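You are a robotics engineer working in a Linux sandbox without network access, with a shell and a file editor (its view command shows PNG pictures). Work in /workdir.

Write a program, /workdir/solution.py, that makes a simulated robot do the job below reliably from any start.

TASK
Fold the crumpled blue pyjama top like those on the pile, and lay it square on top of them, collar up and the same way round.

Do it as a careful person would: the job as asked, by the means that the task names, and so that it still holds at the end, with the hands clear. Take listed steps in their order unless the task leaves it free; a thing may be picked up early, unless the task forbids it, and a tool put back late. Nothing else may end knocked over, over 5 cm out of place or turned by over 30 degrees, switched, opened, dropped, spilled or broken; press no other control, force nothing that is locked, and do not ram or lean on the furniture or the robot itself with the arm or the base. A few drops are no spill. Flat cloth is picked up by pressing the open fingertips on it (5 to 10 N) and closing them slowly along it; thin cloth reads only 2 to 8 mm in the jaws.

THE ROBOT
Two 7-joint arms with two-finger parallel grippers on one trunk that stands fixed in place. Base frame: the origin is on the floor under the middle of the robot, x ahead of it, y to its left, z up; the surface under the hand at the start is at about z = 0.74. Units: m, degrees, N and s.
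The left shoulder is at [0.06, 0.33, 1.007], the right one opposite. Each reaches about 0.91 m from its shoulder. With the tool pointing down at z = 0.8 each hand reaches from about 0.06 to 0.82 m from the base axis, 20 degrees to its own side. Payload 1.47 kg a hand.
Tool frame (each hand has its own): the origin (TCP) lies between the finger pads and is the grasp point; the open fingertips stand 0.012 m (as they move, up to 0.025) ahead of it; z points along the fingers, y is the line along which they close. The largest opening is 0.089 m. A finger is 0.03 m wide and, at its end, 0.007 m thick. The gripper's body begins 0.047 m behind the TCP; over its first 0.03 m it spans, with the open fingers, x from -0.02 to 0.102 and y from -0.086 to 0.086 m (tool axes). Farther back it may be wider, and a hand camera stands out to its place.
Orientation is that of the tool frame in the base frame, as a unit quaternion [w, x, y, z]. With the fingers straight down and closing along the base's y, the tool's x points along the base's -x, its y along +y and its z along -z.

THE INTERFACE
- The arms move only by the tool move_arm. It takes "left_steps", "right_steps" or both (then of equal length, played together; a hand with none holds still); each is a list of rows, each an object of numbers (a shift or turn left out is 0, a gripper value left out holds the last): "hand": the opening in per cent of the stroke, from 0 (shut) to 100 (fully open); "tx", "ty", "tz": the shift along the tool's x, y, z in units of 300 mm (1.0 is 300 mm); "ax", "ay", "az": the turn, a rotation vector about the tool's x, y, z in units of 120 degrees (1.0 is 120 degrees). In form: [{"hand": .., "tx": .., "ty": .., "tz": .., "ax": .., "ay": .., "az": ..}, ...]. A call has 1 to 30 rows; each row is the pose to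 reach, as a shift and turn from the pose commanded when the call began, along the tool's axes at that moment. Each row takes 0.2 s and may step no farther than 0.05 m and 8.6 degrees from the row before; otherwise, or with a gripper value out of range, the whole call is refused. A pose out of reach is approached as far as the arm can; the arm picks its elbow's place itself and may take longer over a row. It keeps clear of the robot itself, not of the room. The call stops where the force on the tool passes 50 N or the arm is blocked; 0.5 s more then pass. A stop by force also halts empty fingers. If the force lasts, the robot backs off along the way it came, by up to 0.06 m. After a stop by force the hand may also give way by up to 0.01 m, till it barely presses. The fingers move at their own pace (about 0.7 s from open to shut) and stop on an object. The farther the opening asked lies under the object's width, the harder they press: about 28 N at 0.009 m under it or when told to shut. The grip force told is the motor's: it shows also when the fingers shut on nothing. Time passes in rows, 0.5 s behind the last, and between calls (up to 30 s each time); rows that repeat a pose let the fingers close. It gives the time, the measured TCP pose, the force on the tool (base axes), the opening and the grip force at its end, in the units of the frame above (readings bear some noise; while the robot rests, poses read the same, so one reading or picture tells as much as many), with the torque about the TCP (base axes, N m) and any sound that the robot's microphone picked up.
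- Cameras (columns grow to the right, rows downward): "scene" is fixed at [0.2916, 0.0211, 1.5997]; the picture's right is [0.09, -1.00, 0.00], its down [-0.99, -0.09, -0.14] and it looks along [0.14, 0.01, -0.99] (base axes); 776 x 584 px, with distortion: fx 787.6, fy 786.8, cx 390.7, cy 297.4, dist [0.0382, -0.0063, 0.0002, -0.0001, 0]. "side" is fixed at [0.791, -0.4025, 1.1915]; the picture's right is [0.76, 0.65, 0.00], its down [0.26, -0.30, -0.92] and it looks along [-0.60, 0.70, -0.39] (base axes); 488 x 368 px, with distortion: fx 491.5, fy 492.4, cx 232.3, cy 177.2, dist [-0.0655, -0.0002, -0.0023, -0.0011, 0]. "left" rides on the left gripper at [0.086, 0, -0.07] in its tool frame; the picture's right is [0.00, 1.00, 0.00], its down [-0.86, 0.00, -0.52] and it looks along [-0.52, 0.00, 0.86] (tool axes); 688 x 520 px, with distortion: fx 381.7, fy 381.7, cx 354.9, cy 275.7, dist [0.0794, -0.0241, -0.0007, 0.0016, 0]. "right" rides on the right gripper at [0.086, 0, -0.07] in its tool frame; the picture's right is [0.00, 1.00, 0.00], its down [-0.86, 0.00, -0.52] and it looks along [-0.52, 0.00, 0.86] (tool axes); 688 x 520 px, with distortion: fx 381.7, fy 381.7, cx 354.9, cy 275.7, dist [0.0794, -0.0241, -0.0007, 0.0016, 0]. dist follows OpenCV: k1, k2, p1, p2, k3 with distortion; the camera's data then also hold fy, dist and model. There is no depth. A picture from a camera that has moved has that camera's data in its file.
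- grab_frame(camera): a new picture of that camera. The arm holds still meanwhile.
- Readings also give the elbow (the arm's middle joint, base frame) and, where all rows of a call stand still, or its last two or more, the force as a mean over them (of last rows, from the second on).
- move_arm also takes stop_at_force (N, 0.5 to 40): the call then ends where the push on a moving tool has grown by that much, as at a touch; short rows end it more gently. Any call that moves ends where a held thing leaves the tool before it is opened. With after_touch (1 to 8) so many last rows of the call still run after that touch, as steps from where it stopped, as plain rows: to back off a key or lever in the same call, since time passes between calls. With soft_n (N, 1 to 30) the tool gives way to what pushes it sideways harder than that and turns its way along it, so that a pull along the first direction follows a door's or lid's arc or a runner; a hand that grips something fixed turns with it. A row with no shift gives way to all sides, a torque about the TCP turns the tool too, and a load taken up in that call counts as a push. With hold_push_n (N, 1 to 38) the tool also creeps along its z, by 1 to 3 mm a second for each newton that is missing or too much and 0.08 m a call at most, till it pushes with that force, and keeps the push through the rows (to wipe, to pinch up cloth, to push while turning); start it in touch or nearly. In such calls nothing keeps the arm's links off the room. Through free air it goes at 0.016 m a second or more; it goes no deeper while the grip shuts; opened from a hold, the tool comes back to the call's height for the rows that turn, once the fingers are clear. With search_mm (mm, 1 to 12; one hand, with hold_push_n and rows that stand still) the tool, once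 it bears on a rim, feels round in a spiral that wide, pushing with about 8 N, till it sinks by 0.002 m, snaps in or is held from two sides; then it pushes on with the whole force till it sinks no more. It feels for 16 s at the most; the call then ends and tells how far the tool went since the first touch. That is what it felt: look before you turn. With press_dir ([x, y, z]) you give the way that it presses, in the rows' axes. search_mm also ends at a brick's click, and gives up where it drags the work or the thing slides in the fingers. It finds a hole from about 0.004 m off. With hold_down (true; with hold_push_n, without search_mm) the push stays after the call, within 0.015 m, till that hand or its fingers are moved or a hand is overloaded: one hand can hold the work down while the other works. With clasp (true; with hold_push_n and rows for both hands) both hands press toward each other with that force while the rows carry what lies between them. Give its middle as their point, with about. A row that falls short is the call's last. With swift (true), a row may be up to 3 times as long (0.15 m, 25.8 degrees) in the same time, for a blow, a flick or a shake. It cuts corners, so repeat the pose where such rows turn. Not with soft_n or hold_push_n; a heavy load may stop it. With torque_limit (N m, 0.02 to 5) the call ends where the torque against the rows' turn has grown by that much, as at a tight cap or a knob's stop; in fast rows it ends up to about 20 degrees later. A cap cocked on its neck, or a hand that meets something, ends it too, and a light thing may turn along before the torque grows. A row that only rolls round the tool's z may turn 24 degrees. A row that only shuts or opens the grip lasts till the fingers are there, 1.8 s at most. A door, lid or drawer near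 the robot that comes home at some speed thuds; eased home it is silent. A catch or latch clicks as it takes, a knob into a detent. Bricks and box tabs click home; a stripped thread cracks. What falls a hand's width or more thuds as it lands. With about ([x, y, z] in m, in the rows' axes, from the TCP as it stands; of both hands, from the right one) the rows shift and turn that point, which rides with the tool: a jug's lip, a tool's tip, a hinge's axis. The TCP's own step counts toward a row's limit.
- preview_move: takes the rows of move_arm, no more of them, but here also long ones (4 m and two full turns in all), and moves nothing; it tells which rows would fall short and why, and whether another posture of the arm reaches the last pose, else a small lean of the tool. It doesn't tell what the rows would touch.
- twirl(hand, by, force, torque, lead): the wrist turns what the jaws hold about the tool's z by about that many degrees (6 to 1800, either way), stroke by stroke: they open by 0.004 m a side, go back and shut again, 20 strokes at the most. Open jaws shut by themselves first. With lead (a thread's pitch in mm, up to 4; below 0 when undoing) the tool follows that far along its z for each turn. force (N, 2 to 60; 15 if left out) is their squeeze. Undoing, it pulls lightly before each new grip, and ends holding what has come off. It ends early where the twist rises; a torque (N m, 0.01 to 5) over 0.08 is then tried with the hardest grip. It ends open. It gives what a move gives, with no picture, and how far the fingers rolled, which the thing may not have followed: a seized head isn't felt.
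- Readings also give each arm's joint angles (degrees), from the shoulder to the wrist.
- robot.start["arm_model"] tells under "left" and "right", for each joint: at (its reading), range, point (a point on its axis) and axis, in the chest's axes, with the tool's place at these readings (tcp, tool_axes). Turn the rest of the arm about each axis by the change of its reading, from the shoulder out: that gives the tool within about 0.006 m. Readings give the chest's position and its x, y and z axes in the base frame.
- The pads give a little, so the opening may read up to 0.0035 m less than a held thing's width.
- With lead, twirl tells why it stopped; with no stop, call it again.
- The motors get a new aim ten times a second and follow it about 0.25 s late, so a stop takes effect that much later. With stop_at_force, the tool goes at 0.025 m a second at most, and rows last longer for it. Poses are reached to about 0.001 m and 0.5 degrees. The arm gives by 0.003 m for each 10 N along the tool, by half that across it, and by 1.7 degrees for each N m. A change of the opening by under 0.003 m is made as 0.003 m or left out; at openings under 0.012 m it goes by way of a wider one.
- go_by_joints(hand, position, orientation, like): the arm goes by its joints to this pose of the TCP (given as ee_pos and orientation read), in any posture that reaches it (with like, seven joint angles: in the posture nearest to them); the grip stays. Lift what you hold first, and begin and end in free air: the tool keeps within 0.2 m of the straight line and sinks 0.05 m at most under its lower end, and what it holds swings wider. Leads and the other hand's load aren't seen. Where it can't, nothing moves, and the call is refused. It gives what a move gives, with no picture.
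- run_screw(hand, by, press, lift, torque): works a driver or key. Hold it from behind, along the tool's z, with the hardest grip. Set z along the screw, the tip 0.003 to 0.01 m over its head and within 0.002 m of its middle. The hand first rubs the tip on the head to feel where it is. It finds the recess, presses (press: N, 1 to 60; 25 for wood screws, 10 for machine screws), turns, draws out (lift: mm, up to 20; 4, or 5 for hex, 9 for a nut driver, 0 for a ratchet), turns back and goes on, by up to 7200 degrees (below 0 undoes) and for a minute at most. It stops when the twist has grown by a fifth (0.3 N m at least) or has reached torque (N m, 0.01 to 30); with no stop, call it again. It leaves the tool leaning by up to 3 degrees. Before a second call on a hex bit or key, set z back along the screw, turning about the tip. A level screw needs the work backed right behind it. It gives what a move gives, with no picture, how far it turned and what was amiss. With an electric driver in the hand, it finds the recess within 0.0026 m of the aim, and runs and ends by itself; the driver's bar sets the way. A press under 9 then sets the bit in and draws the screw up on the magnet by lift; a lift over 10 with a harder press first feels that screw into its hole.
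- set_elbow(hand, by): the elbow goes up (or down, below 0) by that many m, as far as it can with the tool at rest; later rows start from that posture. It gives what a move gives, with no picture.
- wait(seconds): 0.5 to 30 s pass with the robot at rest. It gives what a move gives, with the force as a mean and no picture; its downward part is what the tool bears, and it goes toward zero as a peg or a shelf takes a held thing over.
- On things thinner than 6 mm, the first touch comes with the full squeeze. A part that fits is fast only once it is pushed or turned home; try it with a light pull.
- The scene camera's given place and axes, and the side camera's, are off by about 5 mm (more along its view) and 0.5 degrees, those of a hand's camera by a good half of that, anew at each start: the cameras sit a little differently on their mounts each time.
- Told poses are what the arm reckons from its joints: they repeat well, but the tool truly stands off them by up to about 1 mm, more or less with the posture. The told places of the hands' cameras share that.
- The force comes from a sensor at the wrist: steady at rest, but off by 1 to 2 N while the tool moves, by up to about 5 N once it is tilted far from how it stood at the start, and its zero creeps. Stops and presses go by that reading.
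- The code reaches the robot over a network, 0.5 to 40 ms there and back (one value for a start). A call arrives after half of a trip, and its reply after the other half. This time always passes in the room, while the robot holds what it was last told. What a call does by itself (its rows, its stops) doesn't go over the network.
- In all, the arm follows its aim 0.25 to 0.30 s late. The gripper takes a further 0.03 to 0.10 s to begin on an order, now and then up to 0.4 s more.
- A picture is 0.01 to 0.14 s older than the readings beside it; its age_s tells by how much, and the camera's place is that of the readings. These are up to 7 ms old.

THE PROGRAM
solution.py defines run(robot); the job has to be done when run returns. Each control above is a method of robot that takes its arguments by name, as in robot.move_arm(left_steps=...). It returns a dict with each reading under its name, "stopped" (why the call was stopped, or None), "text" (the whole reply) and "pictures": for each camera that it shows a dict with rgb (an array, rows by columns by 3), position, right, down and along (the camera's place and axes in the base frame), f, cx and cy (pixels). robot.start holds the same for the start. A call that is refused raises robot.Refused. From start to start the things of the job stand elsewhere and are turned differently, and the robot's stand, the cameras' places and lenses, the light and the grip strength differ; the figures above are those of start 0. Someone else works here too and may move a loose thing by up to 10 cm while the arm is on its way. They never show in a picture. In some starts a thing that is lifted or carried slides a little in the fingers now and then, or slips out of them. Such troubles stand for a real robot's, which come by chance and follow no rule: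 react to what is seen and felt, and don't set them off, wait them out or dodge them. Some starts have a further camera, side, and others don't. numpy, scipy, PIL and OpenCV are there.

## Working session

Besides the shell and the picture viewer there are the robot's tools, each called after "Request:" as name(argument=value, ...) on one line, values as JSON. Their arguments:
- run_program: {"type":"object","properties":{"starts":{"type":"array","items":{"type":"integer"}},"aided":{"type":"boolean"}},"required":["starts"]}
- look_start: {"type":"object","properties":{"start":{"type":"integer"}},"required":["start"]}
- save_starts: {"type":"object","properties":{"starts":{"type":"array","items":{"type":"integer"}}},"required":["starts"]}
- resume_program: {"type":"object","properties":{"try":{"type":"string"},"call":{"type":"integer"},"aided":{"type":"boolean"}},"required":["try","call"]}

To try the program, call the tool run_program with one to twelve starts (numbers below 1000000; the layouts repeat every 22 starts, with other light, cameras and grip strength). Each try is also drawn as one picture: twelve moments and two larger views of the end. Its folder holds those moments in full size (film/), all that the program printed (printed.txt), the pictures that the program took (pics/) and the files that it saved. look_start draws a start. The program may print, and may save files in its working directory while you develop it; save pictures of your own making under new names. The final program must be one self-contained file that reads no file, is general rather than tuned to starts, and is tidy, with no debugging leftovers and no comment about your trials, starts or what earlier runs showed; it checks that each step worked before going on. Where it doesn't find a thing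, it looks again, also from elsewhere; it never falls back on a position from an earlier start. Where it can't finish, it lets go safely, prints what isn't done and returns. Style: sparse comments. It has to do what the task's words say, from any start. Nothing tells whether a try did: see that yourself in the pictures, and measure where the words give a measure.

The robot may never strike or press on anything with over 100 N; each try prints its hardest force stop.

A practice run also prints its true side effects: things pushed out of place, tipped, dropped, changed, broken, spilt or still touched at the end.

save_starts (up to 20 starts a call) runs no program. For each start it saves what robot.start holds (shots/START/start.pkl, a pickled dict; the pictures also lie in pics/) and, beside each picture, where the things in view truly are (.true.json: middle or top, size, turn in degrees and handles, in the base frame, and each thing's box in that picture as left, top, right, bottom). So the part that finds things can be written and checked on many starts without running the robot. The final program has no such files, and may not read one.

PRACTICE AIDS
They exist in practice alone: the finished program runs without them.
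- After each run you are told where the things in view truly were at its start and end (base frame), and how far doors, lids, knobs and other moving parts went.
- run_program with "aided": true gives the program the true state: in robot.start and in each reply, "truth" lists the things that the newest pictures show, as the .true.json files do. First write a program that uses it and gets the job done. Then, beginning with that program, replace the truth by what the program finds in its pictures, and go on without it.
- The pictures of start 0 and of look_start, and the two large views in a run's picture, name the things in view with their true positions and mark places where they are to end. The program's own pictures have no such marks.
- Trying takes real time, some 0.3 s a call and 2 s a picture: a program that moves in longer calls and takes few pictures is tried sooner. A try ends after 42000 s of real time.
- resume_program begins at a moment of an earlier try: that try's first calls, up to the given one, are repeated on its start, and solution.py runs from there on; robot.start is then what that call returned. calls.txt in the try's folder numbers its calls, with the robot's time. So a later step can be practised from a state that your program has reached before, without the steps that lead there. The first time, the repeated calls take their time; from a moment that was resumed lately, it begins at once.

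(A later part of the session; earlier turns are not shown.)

```bash
cd /workdir; cat src/e_eyes.py src/f_hands.py
```

```text
# ---------------------------------------------------------------- looking and feeling

class Bench:
    """What is known of the table and the pile."""

    def __init__(self, robot, arms):
        self.robot, self.arms = robot, arms
        self.height = TABLE_HEIGHT
        self.pile_height = TABLE_HEIGHT + 0.04
        self.edge = 0.0
        self.sides = (-1.0, 1.0)
        self.pile = self.pile_mask = self.middle = self.workplace = self.surface = None
        self.roomy = self.clear = None

    def viewpoint(self, hand, target, aside, height=0.6):
        """The pose from which the hand's camera sees the target above the fingers."""
        shoulder = self.arms.shoulder[hand]
        y = np.clip(target[1] + aside, shoulder[1] - 0.4, shoulder[1] + 0.4)
        x = np.clip(target[0] - height / 5, 0.43, 0.56 + (0.6 - height) / 2)
        pose = np.array([x, y, self.height + height, 0, 19 + math.degrees(math.atan2(target[0] - x, height)), 0])
        pose[:3] -= tool_axes(pose)[0] @ HAND_CAMERA
        return pose

    def shoot(self, poses):
        for hand, pose in poses.items():
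            if self.arms.elbow_astray(hand) or abs(self.arms.state[hand + '_joint angles'][6]) > 165:
                self.arms.unwind(hand, self.arms.parked(hand))
        self.arms.travel({hand: [pose] for hand, pose in poses.items()}, STROKE)
        return [self.robot.grab_frame(camera=hand)['pictures'][hand] for hand in poses]

    def overview(self, target, spread=0.135):
        poses = {h: self.viewpoint(h, target, SIDE[h] * spread) for h in HANDS}
        return self.shoot(poses)

    def silhouette(self, pictures, measure, z):
        """The largest patch of a colour, and a place at its rim that no picture shows."""
        view = Map(pictures, z)
        mask = solid((view.layer(measure) > 0.5) & (MAP_X > self.edge)[:, None])
        if mask.sum() * CELL ** 2 < 0.008:
            return view, None, None
        hidden = np.argwhere(grown(mask, 0.006) & ~view.seen)
        return view, Blob(mask, self.edge), from_cells(hidden[len(hidden) // 2][::-1]) if len(hidden) else None

    def find(self, pictures, measure, z, name):
        """Look from further places till the patch is seen whole."""
        pictures = list(pictures)
        sweep = [(x, y) for y in (0.0, -0.45, 0.45) for x in (0.4, 0.75)]
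        for tries in range(len(sweep) + 3):
            view, blob, hidden = self.silhouette(pictures, measure, z)
            if blob and (hidden is None or tries >= 3 + 6 - len(sweep)):
                return view, blob
            if not blob and not sweep:
                break
            pictures += self.overview(hidden if blob else sweep.pop(0))
        raise GiveUp(f'the {name} was not found')

    def survey(self):
        y = np.mean([self.arms.pose(h)[1] for h in HANDS])
        for hand in HANDS:
            self.arms.unwind(hand, self.viewpoint(hand, (0.72, y), SIDE[hand] * 0.2))
        pictures = self.overview((0.72, y), 0.2) + self.overview((0.32, y), 0.2)
        view, heap = self.find(pictures, blueness, self.height + 0.01, 'blue top')
        view, green = self.find(view.pictures, greenness, self.pile_height, 'pile')
        view = Map(view.pictures, self.height)
        known = grown(heap.mask, 0.035) | grown(green.mask, 0.045)
        even = grown(grown(view.layer(plain) > 0.5, 0.002), -0.002)
        patches = ndimage.label(grown(even & ~known, -0.01))[0]
        touching = np.bincount(patches[grown(known, 0.02)])
        touching[0] = 0
        table = grown(np.isin(patches, np.flatnonzero(touching > 0.2 * touching.max())), 0.01)
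        columns = table[:, table.any(0) & ~grown(known, 0.01).any(0)]
        self.edge = np.median(MAP_X[columns.argmax(0)]) - 0.005
        self.surface = grown(grown(table | known | (MAP_X < self.edge + 0.02)[:, None], 0.014), -0.014)
        self.roomy = signed_distance(self.surface)
        self.sides = MAP_Y[table.any(0)][[0, -1]]
        self.note_pile(green.mask)
        self.middle = heap.centre
        self.feel_heights(heap, green.centre)
        self.measure_pile(green.centre)

    def note_pile(self, mask):
        self.pile_mask = mask
        self.clear = signed_distance(self.surface & ~grown(mask, 0.02))
        line = np.c_[np.full(len(MAP_Y), max(self.edge + 0.2, 0.5)), MAP_Y]
        self.workplace = line[np.argmin(excess(sample(self.clear, line) + 0.22, 0.05) + (MAP_Y / 0.3) ** 2)]

    def floor(self, point):
        return self.pile_height if sample(self.pile_mask, point[None], 0)[0] else self.height

    def nearest_hand(self, point):
        return min(HANDS, key=lambda h: length(point - self.arms.shoulder[h][:2]))

    def alone(self, hand):
        """Get the other hand out of the way."""
        other, = set(HANDS) - {hand}
        self.arms.travel({other: [self.arms.parked(other)]})

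    def touch(self, point, top):
        """The height of the surface at a point, felt from above."""
        hand = self.nearest_hand(point)
        self.alone(hand)
        pose = self.arms.leaned(hand, np.r_[point, top, self.arms.bearing(hand, point), 0, 0])[0]
        self.arms.travel({hand: [shifted(pose, z=0.08), pose]}, 0.0)
        self.arms.play({hand: [shifted(pose, z=-d) for d in np.arange(0.003, 0.09, 0.003)]}, stop_at_force=2)
        felt, touched = self.arms.pose(hand), self.arms.state['stopped']
        self.arms.move({hand: [shifted(felt, z=0.12)]}, STROKE)
        if not touched:
            raise GiveUp('the surface was not felt')
        return felt[2] - overhang(felt, 0.0)

    def feel_heights(self, heap, pile):
        ring = heap.centre + way(np.arange(0, 360, 15)) * (length(heap.outline - heap.centre).max() + 0.05)
        ring = ring[(sample(self.clear, ring) < -0.04) & (ring[:, 0] > self.edge + 0.05)]
        if len(ring):
            spot = min(ring, key=lambda p: self.arms.strain(self.nearest_hand(p), p))
            self.height = self.touch(spot, self.height + 0.03)
        self.pile_height = self.touch(pile, self.height + 0.085)

    def close_views(self, point, z):
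        hand = self.nearest_hand(point)
        self.alone(hand)
        return [self.shoot({hand: self.viewpoint(hand, point, aside, 0.42 + z - self.height)})[0]
                for aside in (0.11, -0.11)]

    def measure_pile(self, near):
        view, green = self.find(self.close_views(near, self.pile_height), greenness, self.pile_height, 'pile')
        self.pile = Box(green, collar_way(green))
        self.note_pile(green.mask)

    def blue(self, pictures, z):
        view, blob = self.find(pictures, blueness, z, 'blue top')
        blob.note_motif(view.layer(yellowness) > 0.5)
        return view, blob

    def look(self, thickness=0.006):
        """The blue top's silhouette."""
        target = (np.clip(self.middle[0], self.edge + 0.22, self.edge + 0.3), self.middle[1])
        view, blob = self.blue(self.overview(target), self.height + thickness)
        self.middle = blob.centre
        green = solid(Map(view.pictures, self.pile_height).layer(greenness) > 0.5)
        if green.sum() > 0.8 * self.pile_mask.sum():
            self.note_pile(green)
        return blob

# ---------------------------------------------------------------- handling cloth

OPENING, LET_GO = 0.034, 0.024
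PRESS = 7.5
LAY_RUN = 0.07
FOLD_ROLL, LAY_ROLL = 40, 30
WITHDRAWAL = [(0, 0), (0, 0), (0.018, 0.009), (0.04, 0.026), (0.055, 0.06), (0.06, 0.1)]

Plan = collections.namedtuple('Plan', 'cost spots poses keys ends onward centre')
Hang = collections.namedtuple('Hang', 'spots own shape upward')


@dataclasses.dataclass
class Spot:
    """A place to pinch, with the way into the cloth and the line along which the jaws should close."""
    point: np.ndarray
    inward: np.ndarray
    closing: np.ndarray
    care: float = 0.3
    thickness: float = 0.005
    opening: float = OPENING
    roll: float = 0.0
    slack: float = 0.0

    def shut(self, pose):
        """The pose after a pinch in which the inner finger has stayed in its place."""
        jaws = tool_axes(pose)[0, :2, 1]
        return shifted(pose, jaws * np.clip(1.4 * jaws @ self.inward, -1, 1) * self.opening / 2)


class Hands:
    """Pinching, laying and folding."""

    def __init__(self, arms, bench):
        self.arms, self.bench = arms, bench
        self.holding = set()

    def feasible(self, poses, keys):
        """Whether the hands can come down on the poses and then follow the keys."""
        over = {h: shifted(p, z=0.11) for h, p in poses.items()}
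        idle = {h: self.arms.parked(h) for h in HANDS if h not in poses}
        return self.arms.feasible(self.arms.trace({h: [p, *keys[h]] for h, p in poses.items()}, over), idle)

    def choices(self, spots, goals, turn=0.0):
        return {h: self.arms.grip_choices(h, s, self.bench.floor(s.point) + 0.01, goals[h], turn)
                for h, s in spots.items()}

    def holds(self, hand):
        return self.arms.gap(hand) > 0.001

    def check_hold(self):
        if not all(self.holds(h) for h in self.holding):
            raise Trouble('the cloth is not in the fingers')

    def press_on(self, spots, poses):
        """Set the open fingertips on the spots, with a light push."""
        arms, resting = self.arms, {}
        for hand, pose in poses.items():
            spot = spots[hand]
            cloth = max(0.003, spot.thickness - spot.opening * abs(tool_axes(pose)[0, 2, 1]))
            resting[hand] = shifted(pose, z=self.bench.floor(spot.point) + cloth + overhang(pose, spot.opening) - pose[2])
        for hand in set(HANDS) - set(poses):
            arms.travel({hand: [arms.parked(hand)]})
        arms.travel({h: [shifted(p, z=0.11)] for h, p in resting.items()}, spot.opening)
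        for hand in poses:
            arms.raise_elbow(hand)
        arms.move({h: [shifted(p, z=0.06)] for h, p in resting.items()})
        zero = {h: arms.force(h)[2] for h in poses}
        arms.move({h: [shifted(p, z=0.008), p] for h, p in resting.items()})
        for _ in range(9):
            push = {h: arms.force(h)[2] - zero[h] for h in poses}
            if all(5 <= p <= 10 for p in push.values()):
                break
            arms.play({h: [shifted(arms.pose(h), z=-0.004 if p < 0.8 else (p - PRESS) * 0.0004)]
                       for h, p in push.items()})

    def pinch(self, spots, poses):
        self.press_on(spots, poses)
        share, rows = np.array([0.25, 0.5, 0.75, 1, 1]), {}
        for hand, spot in spots.items():
            pose, gaps = self.arms.pose(hand), spot.opening * (1 - share)
            rows[hand] = pose + share[:, None] * (spot.shut(pose) - pose)
            rows[hand][:, 2] += [overhang(pose, max(gap, spot.thickness)) - overhang(pose, spot.opening) for gap in gaps]
        self.holding = set(poses)
        self.arms.play(rows, gaps)
        self.check_hold()

    def release(self, onward=np.zeros(2)):
        """Open a little and draw the fingers off the cloth, onward where the arms can."""
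        arms = self.arms
        poses, self.holding = {h: arms.pose(h) for h in self.holding}, set()
        for share in (1, 0.5, 0):
            rows = {h: arms.leaned(h, [shifted(p, onward * share * far, z) for far, z in WITHDRAWAL])
                    for h, p in poses.items()}
            if arms.feasible(rows):
                break
        arms.play(rows, LET_GO + max(arms.gap(h) for h in poses) - 0.005)

    def set_down(self):
        """After a failed step: bring what is still held down on the free table and let go."""
        arms, bench = self.arms, self.bench
        try:
            for hand in [h for h in self.holding if not self.holds(h)]:
                self.holding.remove(hand)
                arms.move({hand: [shifted(arms.pose(hand), z=0.06)]}, 0.05)
                if self.holding and arms.pose(hand)[2] > bench.pile_height + 0.12:
                    arms.travel({hand: [arms.parked(hand)]})
            poses = {h: arms.pose(h) for h in self.holding}
            if poses and min(p[2] for p in poses.values()) > bench.pile_height + 0.06:
                middle = np.mean([p[:3] for p in poses.values()], 0)
                over = bench.workplace - middle[:2]
                arms.move({h: [shifted(p, over), shifted(p, over, bench.height + 0.08 - middle[2])]
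                           for h, p in poses.items()})
                bench.middle = bench.workplace
        except Trouble:
            pass
        if self.holding:
            with contextlib.suppress(Trouble):
                self.release()

    def attempt(self, step, plan):
        try:
            step(plan)
        except Trouble:
            self.set_down()

    def let_go_pose(self, hand, point, yaw, lean, z):
        limits = self.arms.bearing(hand, point) + np.array([-1, 1]) * (YAW_RANGE - 10)
        pose = self.arms.leaned(hand, np.r_[point, z, np.clip(yaw, *limits), lean])[0]
        return shifted(pose, z=overhang(pose, LET_GO))

    def route(self, picks, ends, drag, depths, floor):
        """Key poses from the pinch up to a free hang, from where the cloth is drawn out along `drag`."""
        tops = {}
        for hand, end in ends.items():
            tops[hand] = shifted(end, -drag * (depths[hand] + LAY_RUN), floor + depths[hand] + 0.035 - end[2])
            tops[hand][4:] = way(self.arms.bearing(hand, tops[hand])) * np.clip((tops[hand][2] - 1.05) * 150, 0, 35)
        before, after = (np.mean([p[:2] for p in poses.values()], 0) for poses in (picks, tops))
        stages = ((0.03, 0.2), (0.25, 0.65), (0.6, 0.95), (1, 1))
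        if max(depths.values()) < 0.25:
            stages = ((0, 0.3), (0.03, 1), (0.5, 1), (1, 1))
        keys = {}
        for hand, pick in picks.items():
            a, b = pick[:2] - before, tops[hand][:2] - after
            keys[hand] = []
            for share, rise in stages:
                key = pick + share * (tops[hand] - pick)
                key[4:] = pick[4:] + rise * (tops[hand][4:] - pick[4:])
                key[:2] = before + share * (after - before) + (
                    max(length(a) - 0.006 * rise, 0) * way(heading(a) + share * wrap(heading(b) - heading(a))))
                key[2] = pick[2] + rise * (tops[hand][2] - pick[2])
                keys[hand].append(key)
        return keys

    def plan_move(self, spots, places, turn, drag, depths, floor):
        """Pinch poses and paths that lay the spots at the places, or None."""
        for cost, poses in self.arms.grips(self.choices(spots, places, turn)):
            picks = {h: spots[h].shut(p) for h, p in poses.items()}
            for roll in (LAY_ROLL, 0):
                ends = {h: self.let_go_pose(h, places[h], p[3] + turn, -drag * roll, floor + 0.007 + spots[h].thickness)
                        for h, p in picks.items()}
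                keys = self.route(picks, ends, drag, depths, floor)
                if self.feasible(picks, {h: keys[h] + [ends[h], shifted(ends[h], z=0.09)] for h in keys}):
                    return Plan(cost, spots, poses, keys, ends, drag, None)
        return None

    def plan_lay(self, hang, later, mirrors=(1,)):
        """The best way to hang the cloth from its spots and draw it out on the table.

        The hang gives the spots, the outline and the way up in the cloth's own axes; `later` rates a placement.
        """
        arms, bench, spots = self.arms, self.bench, hang.spots
        own, middle = np.array(hang.own), hang.shape.mean(0)
        depths = own @ hang.upward - (hang.shape @ hang.upward).min()
        x, y, turn, mirror = (g.ravel() for g in np.meshgrid(
            np.arange(bench.edge + 0.1, 0.8, 0.015), np.arange(-0.4, 0.45, 0.025), np.arange(0, 360, 10), mirrors))
        keep = sample(bench.clear, np.c_[x, y]) < -0.08
        centre, turn, mirror = np.c_[x, y][keep], turn[keep], mirror[keep]

        def place(points):
            points = (np.atleast_2d(points) - middle)[:, None] * np.c_[mirror, np.ones(len(mirror))]
            return centre + turned(points, turn)

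        rim, ends = place(np.vstack([hang.shape, resample(hang.shape, 0.07)])), place(own)
        drag = place(middle + hang.upward)[0] - centre
        tops, high = ends - drag * (depths[:, None, None] + LAY_RUN), bench.height + depths.max()
        trail = np.vstack([rim - drag * LAY_RUN, rim])
        cost = (later(place, mirror < 0) + excess(sample(bench.clear, trail) + 0.015, 0.015).max(0)
                + excess(sample(bench.roomy, ends) + 0.1, 0.02).max(0)
                + excess(np.maximum(bench.sides[0] - tops[..., 1], tops[..., 1] - bench.sides[1]) + 0.3, 0.06).max(0)
                + excess(bench.edge + 0.02 - rim[..., 0], 0.04).max(0)
                + (trail[..., 0].min(0) < bench.edge) * (drag[:, 1] / 0.6) ** 2
                + 50 * ((ends[..., 0] < bench.edge + 0.02) | (sample(bench.clear, ends) > -0.015)).any(0))
        options = []
        for hands in itertools.permutations(HANDS, len(own)):
            if len(own) == 1:
                twist = np.zeros(len(cost))
                strain = (arms.strain(hands[0], ends[0], bench.height) + arms.strain(hands[0], spots[0].point)
                          + 0.5 * arms.strain(hands[0], tops[0], high) + excess(bench.edge + 0.12 - tops[0][:, 0], 0.03))
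            else:
                a, b = (hands.index(h) for h in HANDS)
                twist = wrap(heading(ends[a] - ends[b]) - heading(spots[a].point - spots[b].point))
                strain = (arms.pair_strain(spots[a].point, spots[b].point) + (twist / 110) ** 4
                          + 0.5 * arms.pair_strain(ends[a], ends[b], bench.height)
                          + 0.3 * arms.pair_strain(tops[a], tops[b], high))
            options += [((cost + strain)[k], hands, k, twist[k]) for k in np.argsort(cost + strain)[:600]]
        tried = []
        for total, hands, k, twist in sorted(options):
            if total > 60 or len(tried) == 15:
                break
            if any(hands == h and length(ends[:, k] - ends[:, j]).max() < 0.04 for h, j in tried):
                continue
            tried.append((hands, k))
            plan = self.plan_move(dict(zip(hands, spots)), dict(zip(hands, ends[:, k])), twist, drag[k],
                                  dict(zip(hands, depths)), bench.height)
            if plan:
                return plan._replace(cost=total + 0.5 * plan.cost, centre=centre[k])
        return None

    def stretch(self, ends):
        """Draw the hands apart till the cloth between them is taut; the ends are brought to that width."""
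        arms = self.arms

        def span(poses):
            return poses['left'][:3] - poses['right'][:3]

        def widened(poses, width):
            change = unit(span(poses)) * (width - length(span(poses))) / 2
            return {h: shifted(p, SIDE[h] * change[:2], SIDE[h] * change[2]) for h, p in poses.items()}

        slack = None
        while True:
            now = {h: arms.pose(h) for h in HANDS}
            width = length(span(now))
            pull = (arms.force('right') - arms.force('left')) @ unit(span(now)) / 2
            slack = min(pull, 0.2) if slack is None else slack
            wider, last = widened(now, width + 0.028), widened(ends, width + 0.028)
            if (pull > slack + 0.55 or width > 0.47 or not arms.feasible(arms.trace({h: [wider[h], last[h]] for h in HANDS}))
                    or any(p[0] < self.bench.edge or sample(self.bench.clear, p[None, :2])[0] > 0 for p in last.values())):
                return widened(ends, width - np.clip((pull - slack - 0.7) * 0.012, 0, 0.022))
            arms.move({h: [p] for h, p in wider.items()})
            self.check_hold()

    def lay(self, plan):
        arms = self.arms
        self.pinch(plan.spots, plan.poses)
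        arms.move(plan.keys)
        self.check_hold()
        ends = self.stretch(plan.ends) if len(plan.ends) == 2 else plan.ends
        arms.move({h: [end] for h, end in ends.items()})
        self.check_hold()
        self.bench.middle = plan.centre
        self.release(plan.onward)

    def arc(self, hand, spot, pick, origin, normal, height, roll):
        radius = max((pick[:2] - origin) @ normal - 0.015 * abs(way(pick[3]) @ normal) + spot.slack / 2, 0.04)
        lean = pick[4:] + normal * (roll - pick[4:] @ normal) * (roll > 0)
        end = self.let_go_pose(hand, pick[:2] - 2 * radius * normal, pick[3], lean, self.bench.height + height)
        keys = []
        for angle in np.radians(np.arange(30, 181, 30)):
            key = pick + (end - pick) * angle / math.pi
            key[:2] = pick[:2] - normal * radius * (1 - math.cos(angle))
            keys.append(shifted(key, z=min(0.75 * radius + 0.01, radius) * math.sin(angle)))
        return keys

    def plan_fold(self, spots, origin, normal, height):
        """Pinch poses and arcs that turn the flap on the normal's side over the line through the origin."""
        plans = []
        for hands in itertools.permutations(HANDS, len(spots)):
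            taken = dict(zip(hands, spots))
            goals = {h: mirrored(s.point, normal, origin @ normal) for h, s in taken.items()}
            for (cost, poses), roll in itertools.product(self.arms.grips(self.choices(taken, goals), 10), (FOLD_ROLL, 0)):
                picks = {h: taken[h].shut(p) for h, p in poses.items()}
                keys = {h: self.arc(h, taken[h], p, origin, normal, height, roll) for h, p in picks.items()}
                if self.feasible(picks, {h: k + [shifted(k[-1], z=0.09)] for h, k in keys.items()}):
                    cost += sum(self.arms.strain(h, goal, self.bench.height) for h, goal in goals.items()).clip(0, 5) / 2
                    plans.append(Plan(cost, taken, poses, keys, None, -normal, None))
                    break
        return min(plans, key=lambda plan: plan.cost, default=None)

    def fold(self, plan):
        self.pinch(plan.spots, plan.poses)
        self.arms.move(plan.keys, step=0.035)
        self.check_hold()
        self.release(plan.onward)
```

```bash
cd /workdir; cat src/g_job.py; cat dev/x2.py dev/ids0.py
```

```text
# ---------------------------------------------------------------- spreading

NEARLY_FLAT = 0.112
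HOLDS = {(('hem', 1), ('cuff', 1)): (way(-7), 0.0), (('hem', -1), ('cuff', -1)): (way(187), 0.0),
         (('hem', 1), ('hem', -1)): (way(-90), 7.0), (('cuff', 1), ('cuff', -1)): (way(90), 14.0)}
STRIP = np.array([[0, 0], [-0.2, 0.08], [-0.46, 0.05], [-0.46, -0.05], [-0.2, -0.08]])
TIP_INSET, EDGE_INSET = 0.022, 0.013
CORE_RIM = FINE_RIM[abs(FINE_RIM[:, 0]) < 0.07]
FIRST_STEP = 'ends'


def spot_inside(blob, tip, inward, closing=None, inset=TIP_INSET, **more):
    """A spot just inside a tip of the cloth, and on the table."""
    depths = np.arange(inset, 0.1, 0.003)
    points = tip + depths[:, None] * inward
    good = (points[:, 0] > blob.brink + 0.02) & (sample(blob.distance, points) < -0.008)
    return Spot(points[np.argmax(good)], inward, inward if closing is None else closing, **more)


class Spreader:
    """Works on the top till it lies flat, face down and within reach."""

    def __init__(self, arms, bench, hands):
        self.arms, self.bench, self.hands = arms, bench, hands
        self.moves = []
        self.chance = np.random.default_rng(0)

    def two_hands(self, picks, goals=None):
        """The strain of two hands pinching at a pair of points and going on to another, whichever hand takes which."""
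        def strain(left, right):
            onward = 0 if goals is None else self.arms.pair_strain(goals[left], goals[right], self.bench.height)
            return self.arms.pair_strain(picks[left], picks[right]) + 0.5 * onward
        return np.minimum(strain(0, 1), strain(1, 0))

    def one_hand(self, picks, goals):
        return np.minimum(*(self.arms.strain(h, picks) + 0.5 * self.arms.strain(h, goals, self.bench.height)
                            for h in HANDS))

    def side_pair(self, place, side):
        """Where a side is pinched, and a cost for what of it hangs over the brink."""
        points = place([[side * 0.14, -0.19], [side * 0.22, 0.11]])
        hanging = np.maximum(self.bench.edge + 0.03 - points[..., 0], 0)
        points[..., 0] += hanging
        return points, excess(hanging[0], 0.008) + excess(hanging[1], 0.03)

    def folding_strain(self, place):
        hem, collar = place([[0.064, -0.195], [-0.064, -0.195]]), place([[0.064, 0.16], [-0.064, 0.16]])
        cost = np.minimum(self.two_hands(hem, collar), 14 + self.one_hand(hem.mean(0), collar.mean(0)))
        for side in (1, -1):
            (picks, hanging), goals = self.side_pair(place, side), place([[side * 0.03, -0.19], [-side * 0.02, 0.11]])
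            cost += hanging + np.minimum(self.two_hands(picks, goals), 3 + self.one_hand(picks, goals).sum(0))
        cost += excess(self.bench.edge + 0.02 - place([[0.14, 0.175], [-0.14, 0.175]])[..., 0], 0.01).max(0)
        return cost + self.one_hand(place([0, 0])[0], self.bench.pile.centre).clip(0, 20)

    def turning_strain(self, place):
        sides = [self.side_pair(place, side) for side in (1, -1)]
        return np.minimum(*(self.two_hands(picks) + hanging for picks, hanging in sides))

    def near_workplace(self, shape):
        def strain(place, _):
            reach = np.minimum(*(self.arms.strain(h, place(shape)) for h in HANDS)).clip(0, 6).max(0)
            return reach + excess(length(place(shape.mean(0))[0] - self.bench.workplace), 0.08)
        return strain

    def corner_spot(self, fit, name):
        """The spot at a named corner, and the point of the pattern that is then held."""
        corner, inward = CORNERS[name]
        guess = fit.place(corner)
        way_in = unit(fit.place(corner + 0.03 * inward) - guess)
        tip = fit.blob.corner(guess, way_in)
        if abs(fit.crease_distance(corner)) < 0.04:
            spot = spot_inside(fit.blob, tip, fit.blob.inward(tip))
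        else:
            lengthwise = unit(fit.place(corner + [0, 0.02]) - guess)
            spot = spot_inside(fit.blob, tip, way_in, lengthwise if name[0] == 'hem' else None)
        return spot, corner + inward * np.clip((spot.point - guess) @ way_in, TIP_INSET, 0.05) + 0.012 * inward

    def plan_hold(self, fit, names, patience):
        """Hang the top from two of its corners and lay it out."""
        inside = [CORNERS[n][0] + 0.02 * CORNERS[n][1] for n in names]
        if any(fit.doubled(p) and abs(fit.crease_distance(p)) > 0.04 for p in inside):
            return None
        spots, own = zip(*(self.corner_spot(fit, n) for n in names))
        upward, cost = HOLDS[names]
        front = fit.front_chance()

        def later(place, flipped):
            face_down = np.where(flipped, front, 1 - front) * (names[0][0] == 'hem')
            turning = self.turning_strain(place)
            return (face_down * np.minimum(self.folding_strain(place), 45) + 0.15 * turning
                    + (1 - face_down) * (patience + turning))

        shape = folded(PATTERN, upward, (np.array(own) @ upward).max() + 0.04)
        plan = self.hands.plan_lay(Hang(spots, own, shape, upward), later, (1, -1))
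        doubt = sum(excess(fit.missing(CORNERS[n][0])[0] - 0.015, 0.02) for n in names)
        return plan and plan._replace(cost=plan.cost + cost + min(doubt, 6) + 3 * self.moves[-4:].count(names))

    def plan_pair(self, blob, a, b):
        """Hang the cloth from two tips of which nothing more is known."""
        spots = [spot_inside(blob, tip, blob.inward(tip), thickness=0.007) for tip in (a, b)]
        half, depth = (0.23, 0.33) if length(a - b) > 0.39 else (0.21, 0.43)
        shape = np.array([[half, 0], [0.15, -depth], [-0.15, -depth], [-half, 0]])
        return self.hands.plan_lay(Hang(spots, shape[[0, 3]], shape, way(90)), self.near_workplace(shape))

    def plan_strip(self, blob, tip):
        """Hang the cloth from one tip and draw it out long."""
        def later(place, flipped):
            return self.two_hands(place([[0, 0], [-0.42, 0]])) + 0.5 * self.near_workplace(STRIP)(place, flipped)
        spot = spot_inside(blob, tip, blob.inward(tip), thickness=0.007)
        return self.hands.plan_lay(Hang([spot], STRIP[:1], STRIP, way(0)), later)

    def untangle(self, blob):
        """A step for a top whose lie isn't understood, unlike the step before."""
        ends = blob.ends()
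        tips = [tip for tip, _, _ in blob.tips()] + list(ends)
        tips.sort(key=lambda tip: -length(tip - blob.centre) * self.chance.uniform(1 - 0.03 * len(self.moves), 1))
        before = self.moves[-1] if self.moves else None
        options = []
        if before == 'ends' and blob.area > 0.06:
            apex = max(tips, key=lambda tip: abs((tip - ends[0]) @ across(ends[1] - ends[0])))
            options += [('apex', apex, end) for end in sorted(ends, key=lambda end: -length(end - apex))]
        elif before == 'strip' or (before != 'ends' and length(ends[1] - ends[0]) > 0.4) or (not before and FIRST_STEP == 'ends'):
            options.append(('ends', *ends))
        for kind, *points in options + [('strip', tip) for tip in tips]:
            if kind == 'strip' or length(points[0] - points[1]) > 0.2:
                plan = self.plan_strip(blob, *points) if kind == 'strip' else self.plan_pair(blob, *points)
                if plan:
                    return kind, plan
        raise GiveUp('no part of the top is within reach')

    def ready(self, fit, misses):
        """Whether the top is flat enough to be folded; the demands ease with each try that fell short."""
        corners = fit.missing([corner for corner, _ in CORNERS.values()])
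        return (fit.blob.motif is None and fit.error < 0.56 + 0.08 * misses and corners.max() < 0.045 + 0.003 * misses
                and fit.missing(CORE_RIM).max() < 0.012 + 0.002 * misses
                and self.folding_strain(lambda points: fit.place(np.atleast_2d(points))[:, None])[0] < 30 + 8 * misses)

    def spread(self):
        misses = 0
        while len(self.moves) < MOST_MOVES:
            blob = self.bench.look()
            fit = Fit.flat(blob)
            if blob.area > NEARLY_FLAT and fit.error < 1.4:
                if self.ready(fit, misses):
                    return fit
                misses += 1
            else:
                fit = Fit.creased(blob)
                fit = fit if fit.error < 0.7 and fit.worst < 0.06 and fit.agrees() else None
            plans = [(names, self.plan_hold(fit, names, 20 + 8 * misses)) for names in HOLDS] if fit else []
            plans = [(names, plan) for names, plan in plans if plan]
            kind, plan = min(plans, key=lambda pair: pair[1].cost) if plans else self.untangle(blob)
            self.moves.append(kind)
            self.hands.attempt(self.hands.lay, plan)
        raise GiveUp('the top could not be spread out')


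# ---------------------------------------------------------------- folding and stacking

MOST_MOVES = 30
EXTRA_WIDTH, EXTRA_LENGTH = 0.01, 0.008
SIDE_BULGE, END_BULGE = 0.003, 0.008
HEM_TAPER, ONE_HAND_TAPER = 0.016, 0.038
SCOOP = dict(opening=0.05, roll=24)
HEM_SCOOP = dict()
HALF_HANDS = 2


class Job:
    def __init__(self, robot):
        self.arms = Arms(robot)
        self.bench = Bench(robot, self.arms)
        self.hands = Hands(self.arms, self.bench)
        self.spreader = Spreader(self.arms, self.bench, self.hands)

    def flap_spots(self, fit, side, origin, normal):
        """Spots at the hem corner and the cuff of a side, as far as they still lie beyond the crease."""
        blob, lengthwise = fit.blob, way(fit.turn + 90)
        beyond, along = (blob.outline - origin) @ normal, fit.own(blob.outline)[:, 1]
        spots = []
        sleeve, hem = (beyond > 0.02) & (along > 0), (beyond > 0.018) & (along < -0.08)
        if sleeve.any():
            tip = blob.outline[sleeve][np.argmax((beyond + 0.1 * along)[sleeve])]
            spots.append(spot_inside(blob, tip, unit(-normal - 0.3 * lengthwise), normal, care=0.6))
        if hem.any():
            tip = blob.outline[hem][np.argmax((beyond - 0.7 * along)[hem])]
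            slack = np.clip((fit.place(CORNERS['hem', side][0]) - tip) @ normal, 0, 0.03)
            spots.append(spot_inside(blob, tip + 0.018 * lengthwise, -normal, inset=EDGE_INSET, care=0.6, slack=slack))
        return spots

    def fold_side(self, fit, side, crease, rim, height):
        """Fold one side over the crease, with both hands or corner by corner; `rim` stays in view meanwhile."""
        for _ in range(5):
            origin, upper = fit.place(crease)
            normal = -side * across(unit(upper - origin))
            spots = self.flap_spots(fit, side, origin, normal)
            if not spots:
                return fit
            plans = (self.hands.plan_fold(some, origin + SIDE_BULGE * normal, normal, height)
                     for some in [spots] + [[spot] for spot in spots])
            plan = next((plan for plan in plans if plan and (plan.cost < 8 or len(plan.spots) == 1)), None)
            if not plan:
                raise Trouble('a side is out of reach')
            self.hands.attempt(self.hands.fold, plan)
            fit = fit.followed(self.bench.look(0.008), rim)
            if fit.error > 0.7:
                raise Trouble('the top has lost its shape')
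        raise Trouble('a side does not stay folded')

    def fold_sides(self, fit):
        width, lengthwise = self.bench.pile.width + EXTRA_WIDTH, way(fit.turn + 90)
        both = self.plan_half(fit.place([0, HEM_LINE]), lengthwise, width - HEM_TAPER, fit.centre, 2)
        taper = HEM_TAPER if both else ONE_HAND_TAPER
        crease = np.array([[(width - taper) / 2, HEM_LINE], [width / 2, 0.19]])
        side = 1 if way(fit.turn)[0] < 0 else -1
        fit = self.fold_side(fit, side, crease * [side, 1], FINE_RIM[side * FINE_RIM[:, 0] < 0.07], 0.012)
        rim = np.vstack([CORE_RIM, np.linspace(*crease * [side, 1], 20)[8:]])
        fit = self.fold_side(fit, -side, crease * [-side, 1], rim, 0.017)
        return Box(fit.blob, lengthwise)

    def plan_half(self, hem, axis, width, crease, count):
        if count > HALF_HANDS:
            return None
        asides = [0] if count == 1 else [width / 2 - 0.02, 0.02 - width / 2]
        spots = [Spot(hem + EDGE_INSET * axis + aside * across(axis), axis, axis, care=1.0 if count == 2 else 3.0,
                      thickness=0.008, **HEM_SCOOP) for aside in asides]
        return self.hands.plan_fold(spots, crease, -axis, 0.024)

    def fold_in_half(self, strip):
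        pile = self.bench.pile
        for _ in range(3):
            if abs(strip.width - pile.width) > 0.025 or abs(strip.length - COLLAR_LINE + HEM_LINE) > 0.035:
                break
            crease = strip.place(strip.length / 2 - pile.length - EXTRA_LENGTH + END_BULGE)
            (left, _), (right, _) = (strip.blob.edge(strip.place(0.04 - strip.length / 2), s * across(strip.axis), 0.05)
                                     for s in (1, -1))
            hem = strip.place(-strip.length / 2, strip.own((left + right) / 2)[1])
            plans = (self.plan_half(hem, strip.axis, length(left - right), crease, count) for count in (2, 1))
            plan = next((plan for plan in plans if plan), None)
            if not plan:
                raise Trouble('the hem is out of reach')
            self.hands.attempt(self.hands.fold, plan)
            strip = Box(self.bench.look(0.014), strip.axis)
            if strip.length < 0.3:
                return strip
        raise Trouble('the top is not folded to the size of the pile')

    def carry(self, bundle, flip):
        """Take the bundle by its folded edge, let it hang and lay it on the pile, collar up."""
        bench = self.bench
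        pile = bench.pile
        spot = Spot(bundle.place(EDGE_INSET - bundle.length / 2), bundle.axis, bundle.axis, care=5, thickness=0.012, **SCOOP)
        if SCOOP['roll']:
            spot.point = bundle.place(0.006 - bundle.length / 2)
        held = (spot.point - bundle.place(-bundle.length / 2)) @ bundle.axis + spot.opening / 2
        place = pile.place(held - bundle.length / 2)
        turn = wrap(heading(pile.axis) - heading(bundle.axis) + 180 * flip)
        plans = [self.hands.plan_move({h: spot}, {h: place}, t, -pile.axis, {h: bundle.length - held}, bench.pile_height)
                 for h in HANDS for t in (turn, turn - math.copysign(360, turn))]
        plans = [plan._replace(cost=plan.cost + self.arms.strain(*plan.spots, place, bench.pile_height), centre=pile.centre)
                 for plan in plans if plan]
        if not plans:
            raise Trouble('the folded top is out of reach')
        self.hands.attempt(self.hands.lay, min(plans, key=lambda plan: plan.cost))

    def placed(self):
        bench = self.bench
        z = bench.pile_height + 0.012
        return Box(bench.blue(bench.close_views(bench.pile.centre, z), z)[1], bench.pile.axis)

    def run(self):
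        self.bench.survey()
        while True:
            try:
                bundle = self.fold_in_half(self.fold_sides(self.spreader.spread()))
                self.bench.measure_pile(self.bench.pile.centre)
                self.carry(bundle, True)
                self.placed()
                return
            except Trouble:
                self.hands.set_down()


def run(robot):
    job = Job(robot)
    try:
        job.run()
    except GiveUp as reason:
        job.hands.set_down()
        print('Not done:', reason)


CAP = 5600


def _timed(self, *a, **kw):
    if _time.time() - _T0 > CAP:
        raise GiveUp('time')


spy_on(Hands, 'pinch', before=_timed)
spy_on(Hands, 'release', before=lambda self, *a: extra_pictures(self.arms.robot, 'before release'))
spy_on(Hands, 'stretch', after=lambda self, out, ends: extra_pictures(self.arms.robot, 'hang'))


def _lay_one(self, plan):
    arms = self.arms
    self.pinch(plan.spots, plan.poses)
    arms.move({h: k[:2] for h, k in plan.keys.items()})
    extra_pictures(arms.robot, 'lifted')
    arms.move({h: k[2:] for h, k in plan.keys.items()})
    extra_pictures(arms.robot, 'top')
    self.check_hold()
    arms.move({h: [end] for h, end in plan.ends.items()}, step=0.03)
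    self.check_hold()
    self.bench.middle = plan.centre
    self.release(plan.onward)


def experiment(robot):
    global FIRST_STEP, FOLD_ROLL, LAY_ROLL, HALF_HANDS, HEM_SCOOP, SCOOP
    k = start_id(robot.start)
    scoop, plumb = dict(opening=0.05, roll=24), dict(opening=0.045, roll=0)
    FIRST_STEP, FOLD_ROLL, LAY_ROLL, HALF_HANDS, HEM_SCOOP, SCOOP = {
        13: ('ends', 40, 30, 2, {}, scoop),
        8: ('strip', 40, 30, 1, {}, plumb),
        0: ('ends', 0, 0, 2, dict(opening=0.044, roll=24), plumb),
        17: ('strip', 25, 20, 2, {}, scoop),
        11: ('ends', 40, 30, 2, {}, plumb),
        21: ('strip', 40, 30, 2, dict(opening=0.044), scoop)}.get(k, ('ends', 40, 30, 2, {}, scoop))
    job = Job(robot)
    bench = job.bench
    ready = Spreader.ready
    Spreader.ready = lambda self, fit, misses: ready(self, fit, misses + (3 if _time.time() - _T0 > 2600 else 0))
    try:
        bench.survey()
        fit = job.spreader.spread()
        note('FLAT at call', robot.calls)
        extra_pictures(robot, 'flat')
        try:
            strip = job.fold_sides(fit)
        except Trouble as e:
            note('TROUBLE', e)
            job.hands.set_down()
            strip = Box(bench.look(0.008), way(fit.turn + 90))
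        note('STRIP at call', robot.calls)
        extra_pictures(robot, 'strip')
        width = bench.pile.width
        bench.pile.width = strip.width
        try:
            bundle = job.fold_in_half(strip)
        except Trouble as e:
            note('TROUBLE', e)
            job.hands.set_down()
            bundle = Box(bench.look(0.014), strip.axis)
        note('BUNDLE at call', robot.calls)
        extra_pictures(robot, 'bundle')
        bench.measure_pile(bench.pile.centre)
        job.hands.lay = lambda plan: (_planned(job.hands, plan), _lay_one(job.hands, plan))
        global CAP
        CAP += 700
        job.carry(bundle, True)
        box = job.placed()
        note('PLACED at call', robot.calls, r3(bench.pile.own(box.centre)), r3(heading(box.axis) - heading(bench.pile.axis), 1))
        extra_pictures(robot, 'placed')
        CAP -= 1200
        job.carry(box, False)
        box = job.placed()
        note('PLACED AGAIN at call', robot.calls, r3(bench.pile.own(box.centre)), r3(heading(box.axis) - heading(bench.pile.axis), 1))
        extra_pictures(robot, 'placed')
    except (GiveUp, Trouble) as e:
        note('ENDED BY', repr(e))
        job.hands.set_down()
IDS = {0: [0.4225, 0.1883, 1.0206, 0.4502, -0.109, 1.0499], 1: [0.3961, 0.504, 1.0573, 0.4598, 0.0497, 1.0126], 2: [0.4297, 0.1716, 1.0031, 0.4346, -0.1586, 1.0547], 3: [0.3535, 0.1693, 1.0951, 0.417, -0.2003, 1.0191], 4: [0.4016, 0.2297, 1.0579, 0.4288, -0.1746, 1.0075], 5: [0.4942, 0.3484, 1.0389, 0.5076, -0.0801, 1.0699], 6: [0.4297, 0.1718, 1.0664, 0.437, -0.1528, 1.0504], 7: [0.4995, 0.3356, 1.038, 0.3798, -0.0951, 1.0774], 8: [0.3621, 0.149, 1.1041, 0.3706, -0.1266, 1.0788], 9: [0.4625, 0.0142, 1.03, 0.4624, -0.4758, 1.0638], 10: [0.438, 0.1501, 1.0392, 0.3685, -0.1324, 1.094], 11: [0.4429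, 0.4631, 1.021, 0.4627, -0.0112, 1.0071], 12: [0.4277, 0.3156, 1.0277, 0.4626, -0.0128, 0.9974], 13: [0.3691, 0.131, 1.103, 0.427, -0.1787, 1.0052], 14: [0.3783, 0.389, 1.103, 0.4602, -0.0511, 1.0142], 15: [0.4508, 0.1059, 1.0497, 0.4154, -0.2039, 1.0259], 16: [0.4418, 0.1381, 0.9988, 0.4192, -0.1964, 1.0529], 17: [0.4517, 0.2055, 1.0487, 0.4349, -0.1598, 1.0611], 18: [0.4552, 0.2459, 1.0891, 0.4293, -0.1734, 1.0213], 19: [0.4985, 0.3385, 1.0231, 0.3862, -0.0641, 1.0611], 20: [0.4627, -0.0057, 1.0746, 0.4799, -0.4234, 1.0826], 21: [0.5158, -0.0253, 0.9968, 0.3598, -0.4128, 1.0915]}


def start_id(s):
    v = np.array(list(s['left_ee_pos']) + list(s['right_ee_pos']))
    return min(IDS, key=lambda i: np.linalg.norm(v - IDS[i]))


def extra_pictures(robot, tag=''):
    for cam in ('scene', 'side'):
        if cam in robot.start['pictures'] and type(robot.r).__name__ != 'Mock':
            robot.grab_frame(camera=cam)
    note('PICS', tag, robot.calls)
```

```bash
cd /workdir; cat dev/debug.py dev/data.py dev/t_motif.py dev/t_crease.py dev/maps.py dev/show.py dev/runmock.py; ls runs; ls runs/007_start13 | head -30
```

```text
# ================================================================ development only
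import time as _time
import traceback as _traceback
_T0 = _time.time()
_LAST = {'n': 0, 'truth': {}, 'dir': '.'}


def note(*a):
    with open(_LAST['dir'] + '/log.txt', 'a') as f:
        print(*a, file=f)


def r3(v, n=3):
    return np.round(np.asarray(v, float), n).tolist()


class Spy:
    def __init__(self, robot):
        self.r, self.start, self.Refused, self.calls, self.t = robot, robot.start, robot.Refused, 0, 0
        self.keep(robot.start)

    def keep(self, s):
        for t in s.get('truth') or []:
            _LAST['truth'][t['name']] = t

    def __getattr__(self, name):
        def call(**kw):
            try:
                s = getattr(self.r, name)(**kw)
            except self.Refused as e:
                note('   REFUSED', name, e)
                raise
            self.calls += 1
            self.keep(s)
            self.t = s.get('time_s', self.t)
            if name != 'grab_frame':
                hs = [h for h in HANDS if h + '_steps' in kw or kw.get('hand') == h]
                n = len(kw.get(hs[0] + '_steps', []))
                note(f"   #{self.calls} {self.t:.1f}s r{_time.time() - _T0:.0f} {name[:4]}{n}", *(
                    f"{h[0].upper()} {r3(s[h + '_ee_pos'])} F{r3(s[h + '_ft_force'], 1)} g{s[h + '_finger_gap'] * 1000:.1f} q{[int(v) for v in s[h + '_joint angles']]}" for h in hs),
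                    'STOP ' + s['stopped'] if s['stopped'] else '')
                extra = [l[:160] for l in s['text'].split('\n') if l and not l.startswith(('left_', 'right_', 'chest', 'time_s', 'left joints', 'right joints', 'truth', 'stopped', 'stops so far'))]
                if extra:
                    note('      ', extra)
            return s
        return call


def truth_blue():
    return _LAST['truth'].get('blue pyjama top')


def colour(view):
    return np.dstack([view.layer(lambda c: c[..., k].astype(np.float32)) for k in (2, 1, 0)]).astype(np.uint8)


def save_map(im, tag, centre=None):
    _LAST['n'] += 1
    if centre is not None:
        c = int(np.clip(to_cells(centre)[0], 230, im.shape[1] - 230))
        im = im[10:450, c - 230:c + 230]
    cv2.imwrite(f"{_LAST['dir']}/m{_LAST['n']:02d}_{tag}.png", im[::-1, ::-1])


def spy_on(cls, name, after=None, before=None):
    inner = getattr(cls, name)

    def outer(self, *a, **kw):
        if before:
            before(self, *a, **kw)
        out = inner(self, *a, **kw)
        if after:
            after(self, out, *a, **kw)
        return out
    setattr(cls, name, outer)


def _found(self, out, pictures, measure, z, name):
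    view, blob = out
    _LAST['view'], _LAST['blob'] = view, blob
    t = truth_blue()
    note(f'FOUND {name} pics {len(view.pictures)} z {z:.3f} area {blob.area:.4f} centre', r3(blob.centre), 'long', r3(length(np.diff(blob.ends(), axis=0))))
    im = colour(view)
    _LAST['im'] = im.copy()
    if t and name != 'pile':
        note('   truth', {k: v for k, v in t.items() if k not in ('name', 'box')})
    save_map(im, name[:4], blob.centre)
    np.savez_compressed(f"{_LAST['dir']}/m{_LAST['n']:02d}.npz", mask=blob.mask)


def _fitted(self, out, blob, guess, errors):
    note(f'FIT n{len(errors)} motif {blob.motif is not None} err {self.error:.2f} worst {self.worst:.3f} centre', r3(self.centre), f'turn {self.turn:.1f} crease {heading(self.normal):.0f} offset {self.offset:.3f}')
    _LAST['fit'] = self


def _boxed(self, out, blob, axis):
    note(f'BOX centre {r3(self.centre)} axis {heading(self.axis):.1f} w {self.width:.3f} l {self.length:.3f} fill {self.fill:.2f} spill {self.spill:.3f}')


def _planned(self, plan, *a, **kw):
    note('ACT cost', round(float(plan.cost), 1), _LAST.pop('kind', ''), {h: r3(p, 2) for h, p in plan.poses.items()}, '->',
         {h: r3(p, 2) for h, p in (plan.ends or {h: k[-1] for h, k in plan.keys.items()}).items()}, kw)
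    im = _LAST['im'].copy()
    fit = _LAST.pop('fit', None)
    if fit:
        cv2.polylines(im, [np.int32(to_cells(fit.place(resample(PATTERN, 0.004))))], True, (0, 255, 255), 1)
    for h, p in plan.poses.items():
        col = (0, 0, 255) if h == 'left' else (0, 255, 0)
        for s in (1, -1):
            f = p[:2] + s * across(way(p[3])) * plan.spots[h].opening / 2
            cv2.polylines(im, [np.int32(to_cells([f - 0.015 * way(p[3]), f + 0.015 * way(p[3])]))], False, col, 2)
        path = [p] + list(plan.keys[h]) + ([plan.ends[h]] if plan.ends else [])
        cv2.polylines(im, [np.int32(to_cells(np.array(path)[:, :2]))], False, col, 1)
    save_map(im, 'act', _LAST['blob'].centre)


def _surveyed(self, out):
    note('SURVEY edge', r3(self.edge), 'height', r3(self.height, 4), 'pile', r3(self.pile_height, 4), _LAST['truth'].get('folded green pyjama top'))
    save_map(np.uint8(self.clear < 0) * 200, 'clear')


spy_on(Bench, 'find', _found)
spy_on(Bench, 'survey', _surveyed)
spy_on(Fit, '__init__', _fitted)
spy_on(Box, '__init__', _boxed)
spy_on(Hands, 'lay', before=_planned)
spy_on(Hands, 'fold', before=_planned)
spy_on(Spreader, 'untangle', lambda self, out, blob: (_LAST.pop('fit', None), _LAST.update(kind=out[0])))
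spy_on(Spreader, 'plan_hold', lambda self, out, fit, names, patience: note('   hold', names, 'front', round(float(fit.front_chance()), 2), out and round(float(out.cost), 1)))
spy_on(Spreader, 'ready', lambda self, out, fit, misses: note('READY', out, 'misses', misses, 'corners', r3(fit.missing([c for c, _ in CORNERS.values()])), 'core', r3(fit.missing(CORE_RIM).max()),
       'strain', r3(self.folding_strain(lambda points: fit.place(np.atleast_2d(points))[:, None])[0], 1)))
spy_on(Hands, 'set_down', before=lambda self: note('SET DOWN', _traceback.format_exc().strip().split('\n')[-1]))
_run = run


def run(robot):
    spy = Spy(robot)
    try:
        (experiment if 'experiment' in globals() else _run)(spy)
    except Exception:
        note(_traceback.format_exc())
        print('crash', _traceback.format_exc().strip().split('\n')[-1])
    note('END', spy.t, truth_blue())
import re, glob, ast, numpy as np
def states(run):
    """(dir, n, mask, truth, edge) for each look at the blue top."""
    out = []
    for d in sorted(glob.glob(f'/workdir/runs/{run}')):
        lines = open(d + '/log.txt').read().split('\n')
        n, edge = 0, None
        for i, l in enumerate(lines):
            if l.startswith(('FOUND', 'ACT', 'SURVEY')):
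                n += 1
            if l.startswith('SURVEY'):
                edge = float(l.split()[2])
            if l.startswith('FOUND blue') and edge:
                t = ast.literal_eval(lines[i + 1][9:]) if lines[i + 1].startswith('   truth') else None
                out.append((d, n, np.load(f'{d}/m{n:02d}.npz')['mask'], t, edge))
    return out
import sys,glob
sys.path.insert(0,'/tmp'); sys.path.insert(0,'dev')
from lib import *
import lib
from data import states
def yel(rgb):
    r, g, b = cv2.split(cv2.GaussianBlur(rgb.astype(np.float32), (0, 0), 0.5))
    return (np.minimum(r, 1.2 * g) - b) / (b + r + 14)
for d,n,mask,t,edge in states(sys.argv[1]):
    im=cv2.imread(glob.glob(f'{d}/m{n:02d}_blue.png')[0])[::-1,::-1,::-1]
    b=Blob(mask,edge); c=int(np.clip(to_cells(b.centre)[0],230,mask.shape[1]-230))
    dist=b.distance[10:450,c-230:c+230]; y=yel(im)
    hull=ndimage.binary_fill_holes(grown(grown(mask,0.025),-0.025))[10:450,c-230:c+230]
    inside=grown(hull,-0.006)
    oc=np.array(t['own_corners'])[:,:2]; front=float(dot(across(oc),np.roll(oc,-1,0)).sum())
    print(d[-7:],n,f'area {b.area:.3f} ccw {front:.2f}',[int(((y>th)&(dist<-0.005)).sum()) for th in (-0.05,0,0.05,0.1)],[int(((y>th)&inside).sum()) for th in (0.1,0.2)], 'blue',np.median(y[dist<-0.01]).round(2),'table',np.median(y[(dist>0.01)&(dist<0.03)]).round(2))
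import sys,re,glob
sys.path.insert(0,'/tmp')
from lib import *
for d in sorted(glob.glob('/workdir/runs/'+sys.argv[1])):
    lines=open(d+'/log.txt').read().split('\n')
    n=0; fit=None; flat=False
    print(d)
    for l in lines:
        if l.startswith(('FOUND','ACT','SURVEY')): n+=1
        if l.startswith('FIT') and not flat:
            m=re.search(r'centre \[(.*?)\] turn (\S+)',l); fit=(np.array(eval(m[1])),float(m[2]))
        if l.startswith('FLAT'): flat=True
        if l.startswith('STRIP'): flat=False
        if flat and l.startswith('ACT'): print('  ',l[:260])
        if flat and l.startswith('FOUND blue'):
            mask=np.load(f'{d}/m{n:02d}.npz')['mask']; b=Blob(mask,0)
            out=[]
            for s in (1,-1):
                row=[]
                for y in (-0.19,-0.15,-0.1,-0.05,0,0.05,0.1,0.15,0.18):
                    xs=np.arange(0,0.3,0.0005); p=fit[0]+turned(np.c_[s*xs,np.full(len(xs),y)],fit[1])
                    ins=sample(b.distance,p)<0
                    row.append(int(round(xs[ins].max()*1000)) if ins.any() else 0)
                out.append(row)
            print('     +',out[0],' -',out[1],' w',list(map(int,np.sum(out,0))))
import sys, glob, cv2, numpy as np
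d = sys.argv[1]
pat = sys.argv[2] if len(sys.argv) > 2 else 'act'
cols = int(sys.argv[3]) if len(sys.argv) > 3 else 4
fs = sorted(glob.glob(d + '/m*_act.png'))
last = sorted(glob.glob(d + '/m*_blue.png'))[-1]
if not fs or last > fs[-1]: fs.append(last)
if pat != 'act': fs = sorted(glob.glob(d + f'/m*_{pat}.png'))
ims = []
for f in fs:
    im = cv2.imread(f)[30:430, 20:440].copy()
    cv2.putText(im, f.split('/')[-1][:3], (3, 16), 0, 0.55, (255, 255, 255), 2)
    ims.append(im)
while len(ims) % cols: ims.append(ims[0] * 0)
cv2.imwrite('view/a.png' if len(sys.argv) < 5 else sys.argv[4], np.vstack([np.hstack(ims[i:i + cols]) for i in range(0, len(ims), cols)]))
import sys,glob
sys.path.insert(0,'/workdir/dev')
from tools import *
# show.py run cams cols width [from to]
run,cams,cols,w=sys.argv[1],sys.argv[2].split(','),int(sys.argv[3]),int(sys.argv[4])
fs=[f for r in run.split(',') for f in sorted(glob.glob(f'/workdir/runs/{r}/pics/*.png')) if f[:-4].split('_')[-1] in cams]
if len(sys.argv)>5:
    fs=[f for f in fs if int(sys.argv[5])<=int(os.path.basename(f)[:3])<=int(sys.argv[6])]
sheet([cv2.imread(f) for f in fs],cols,w,'/workdir/view/a.png',[f.split('/')[-3][4:]+' '+f.split('/')[-1][:-4] for f in fs])
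print(len(fs))
import sys,os,shutil,time,glob
sys.path.insert(0,'/workdir/dev')
os.environ['OMP_NUM_THREADS']='1';os.environ['OPENBLAS_NUM_THREADS']='1'
from mock import *
from sheet import sheet
cv2.setNumThreads(1)
src=open(sys.argv[1]).read()
for k in map(int,sys.argv[2].split(',')):
    d=f'/workdir/mock/{k}'; shutil.rmtree(d,ignore_errors=True); os.makedirs(d)
    g={}; exec(compile(src,sys.argv[1],'exec'),g); g['_LAST']['dir']=d
    m=Mock(k,int(sys.argv[3]) if len(sys.argv)>3 else 0); t=time.time(); g['run'](m)
    log=open(d+'/log.txt').read()
    print(k,f'real {time.time()-t:.0f} sim {m.t:.0f} awake {m.awake:.0f} acts',log.count('ACT'),'downs',log.count('SET DOWN'),'ikwarn',len(m.warn),m.warn[:1],flush=True)
    fs=sorted(glob.glob(d+'/m*act.png'))+sorted(glob.glob(d+'/m*blue.png'))[-1:]
    if fs: sheet([cv2.imread(f) for f in fs],6,320,d+'/sheet.png',[os.path.basename(f) for f in fs])
003_start0
004_start0
004_start10
004_start13
004_start15
004_start17
004_start18
004_start19
004_start2
004_start3
004_start4
004_start6
004_start8
005_start0
005_start10
005_start13
005_start2
005_start3
005_start8
006_start0
006_start13
006_start16
006_start17
006_start21
006_start8
007_start0
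007_start11
007_start13
007_start17
007_start21
007_start8
calls.txt
film
film.png
log.txt
m01.npz
m01_blue.png
m02.npz
m02_pile.png
m03.npz
m03_pile.png
m04_clear.png
m05.npz
m05_blue.png
m06_act.png
m07.npz
m07_blue.png
m08_act.png
m09.npz
m09_blue.png
m10_act.png
m11.npz
m11_blue.png
m12_act.png
m13.npz
m13_blue.png
m14_act.png
m15.npz
m15_blue.png
m16_act.png
m17.npz
```

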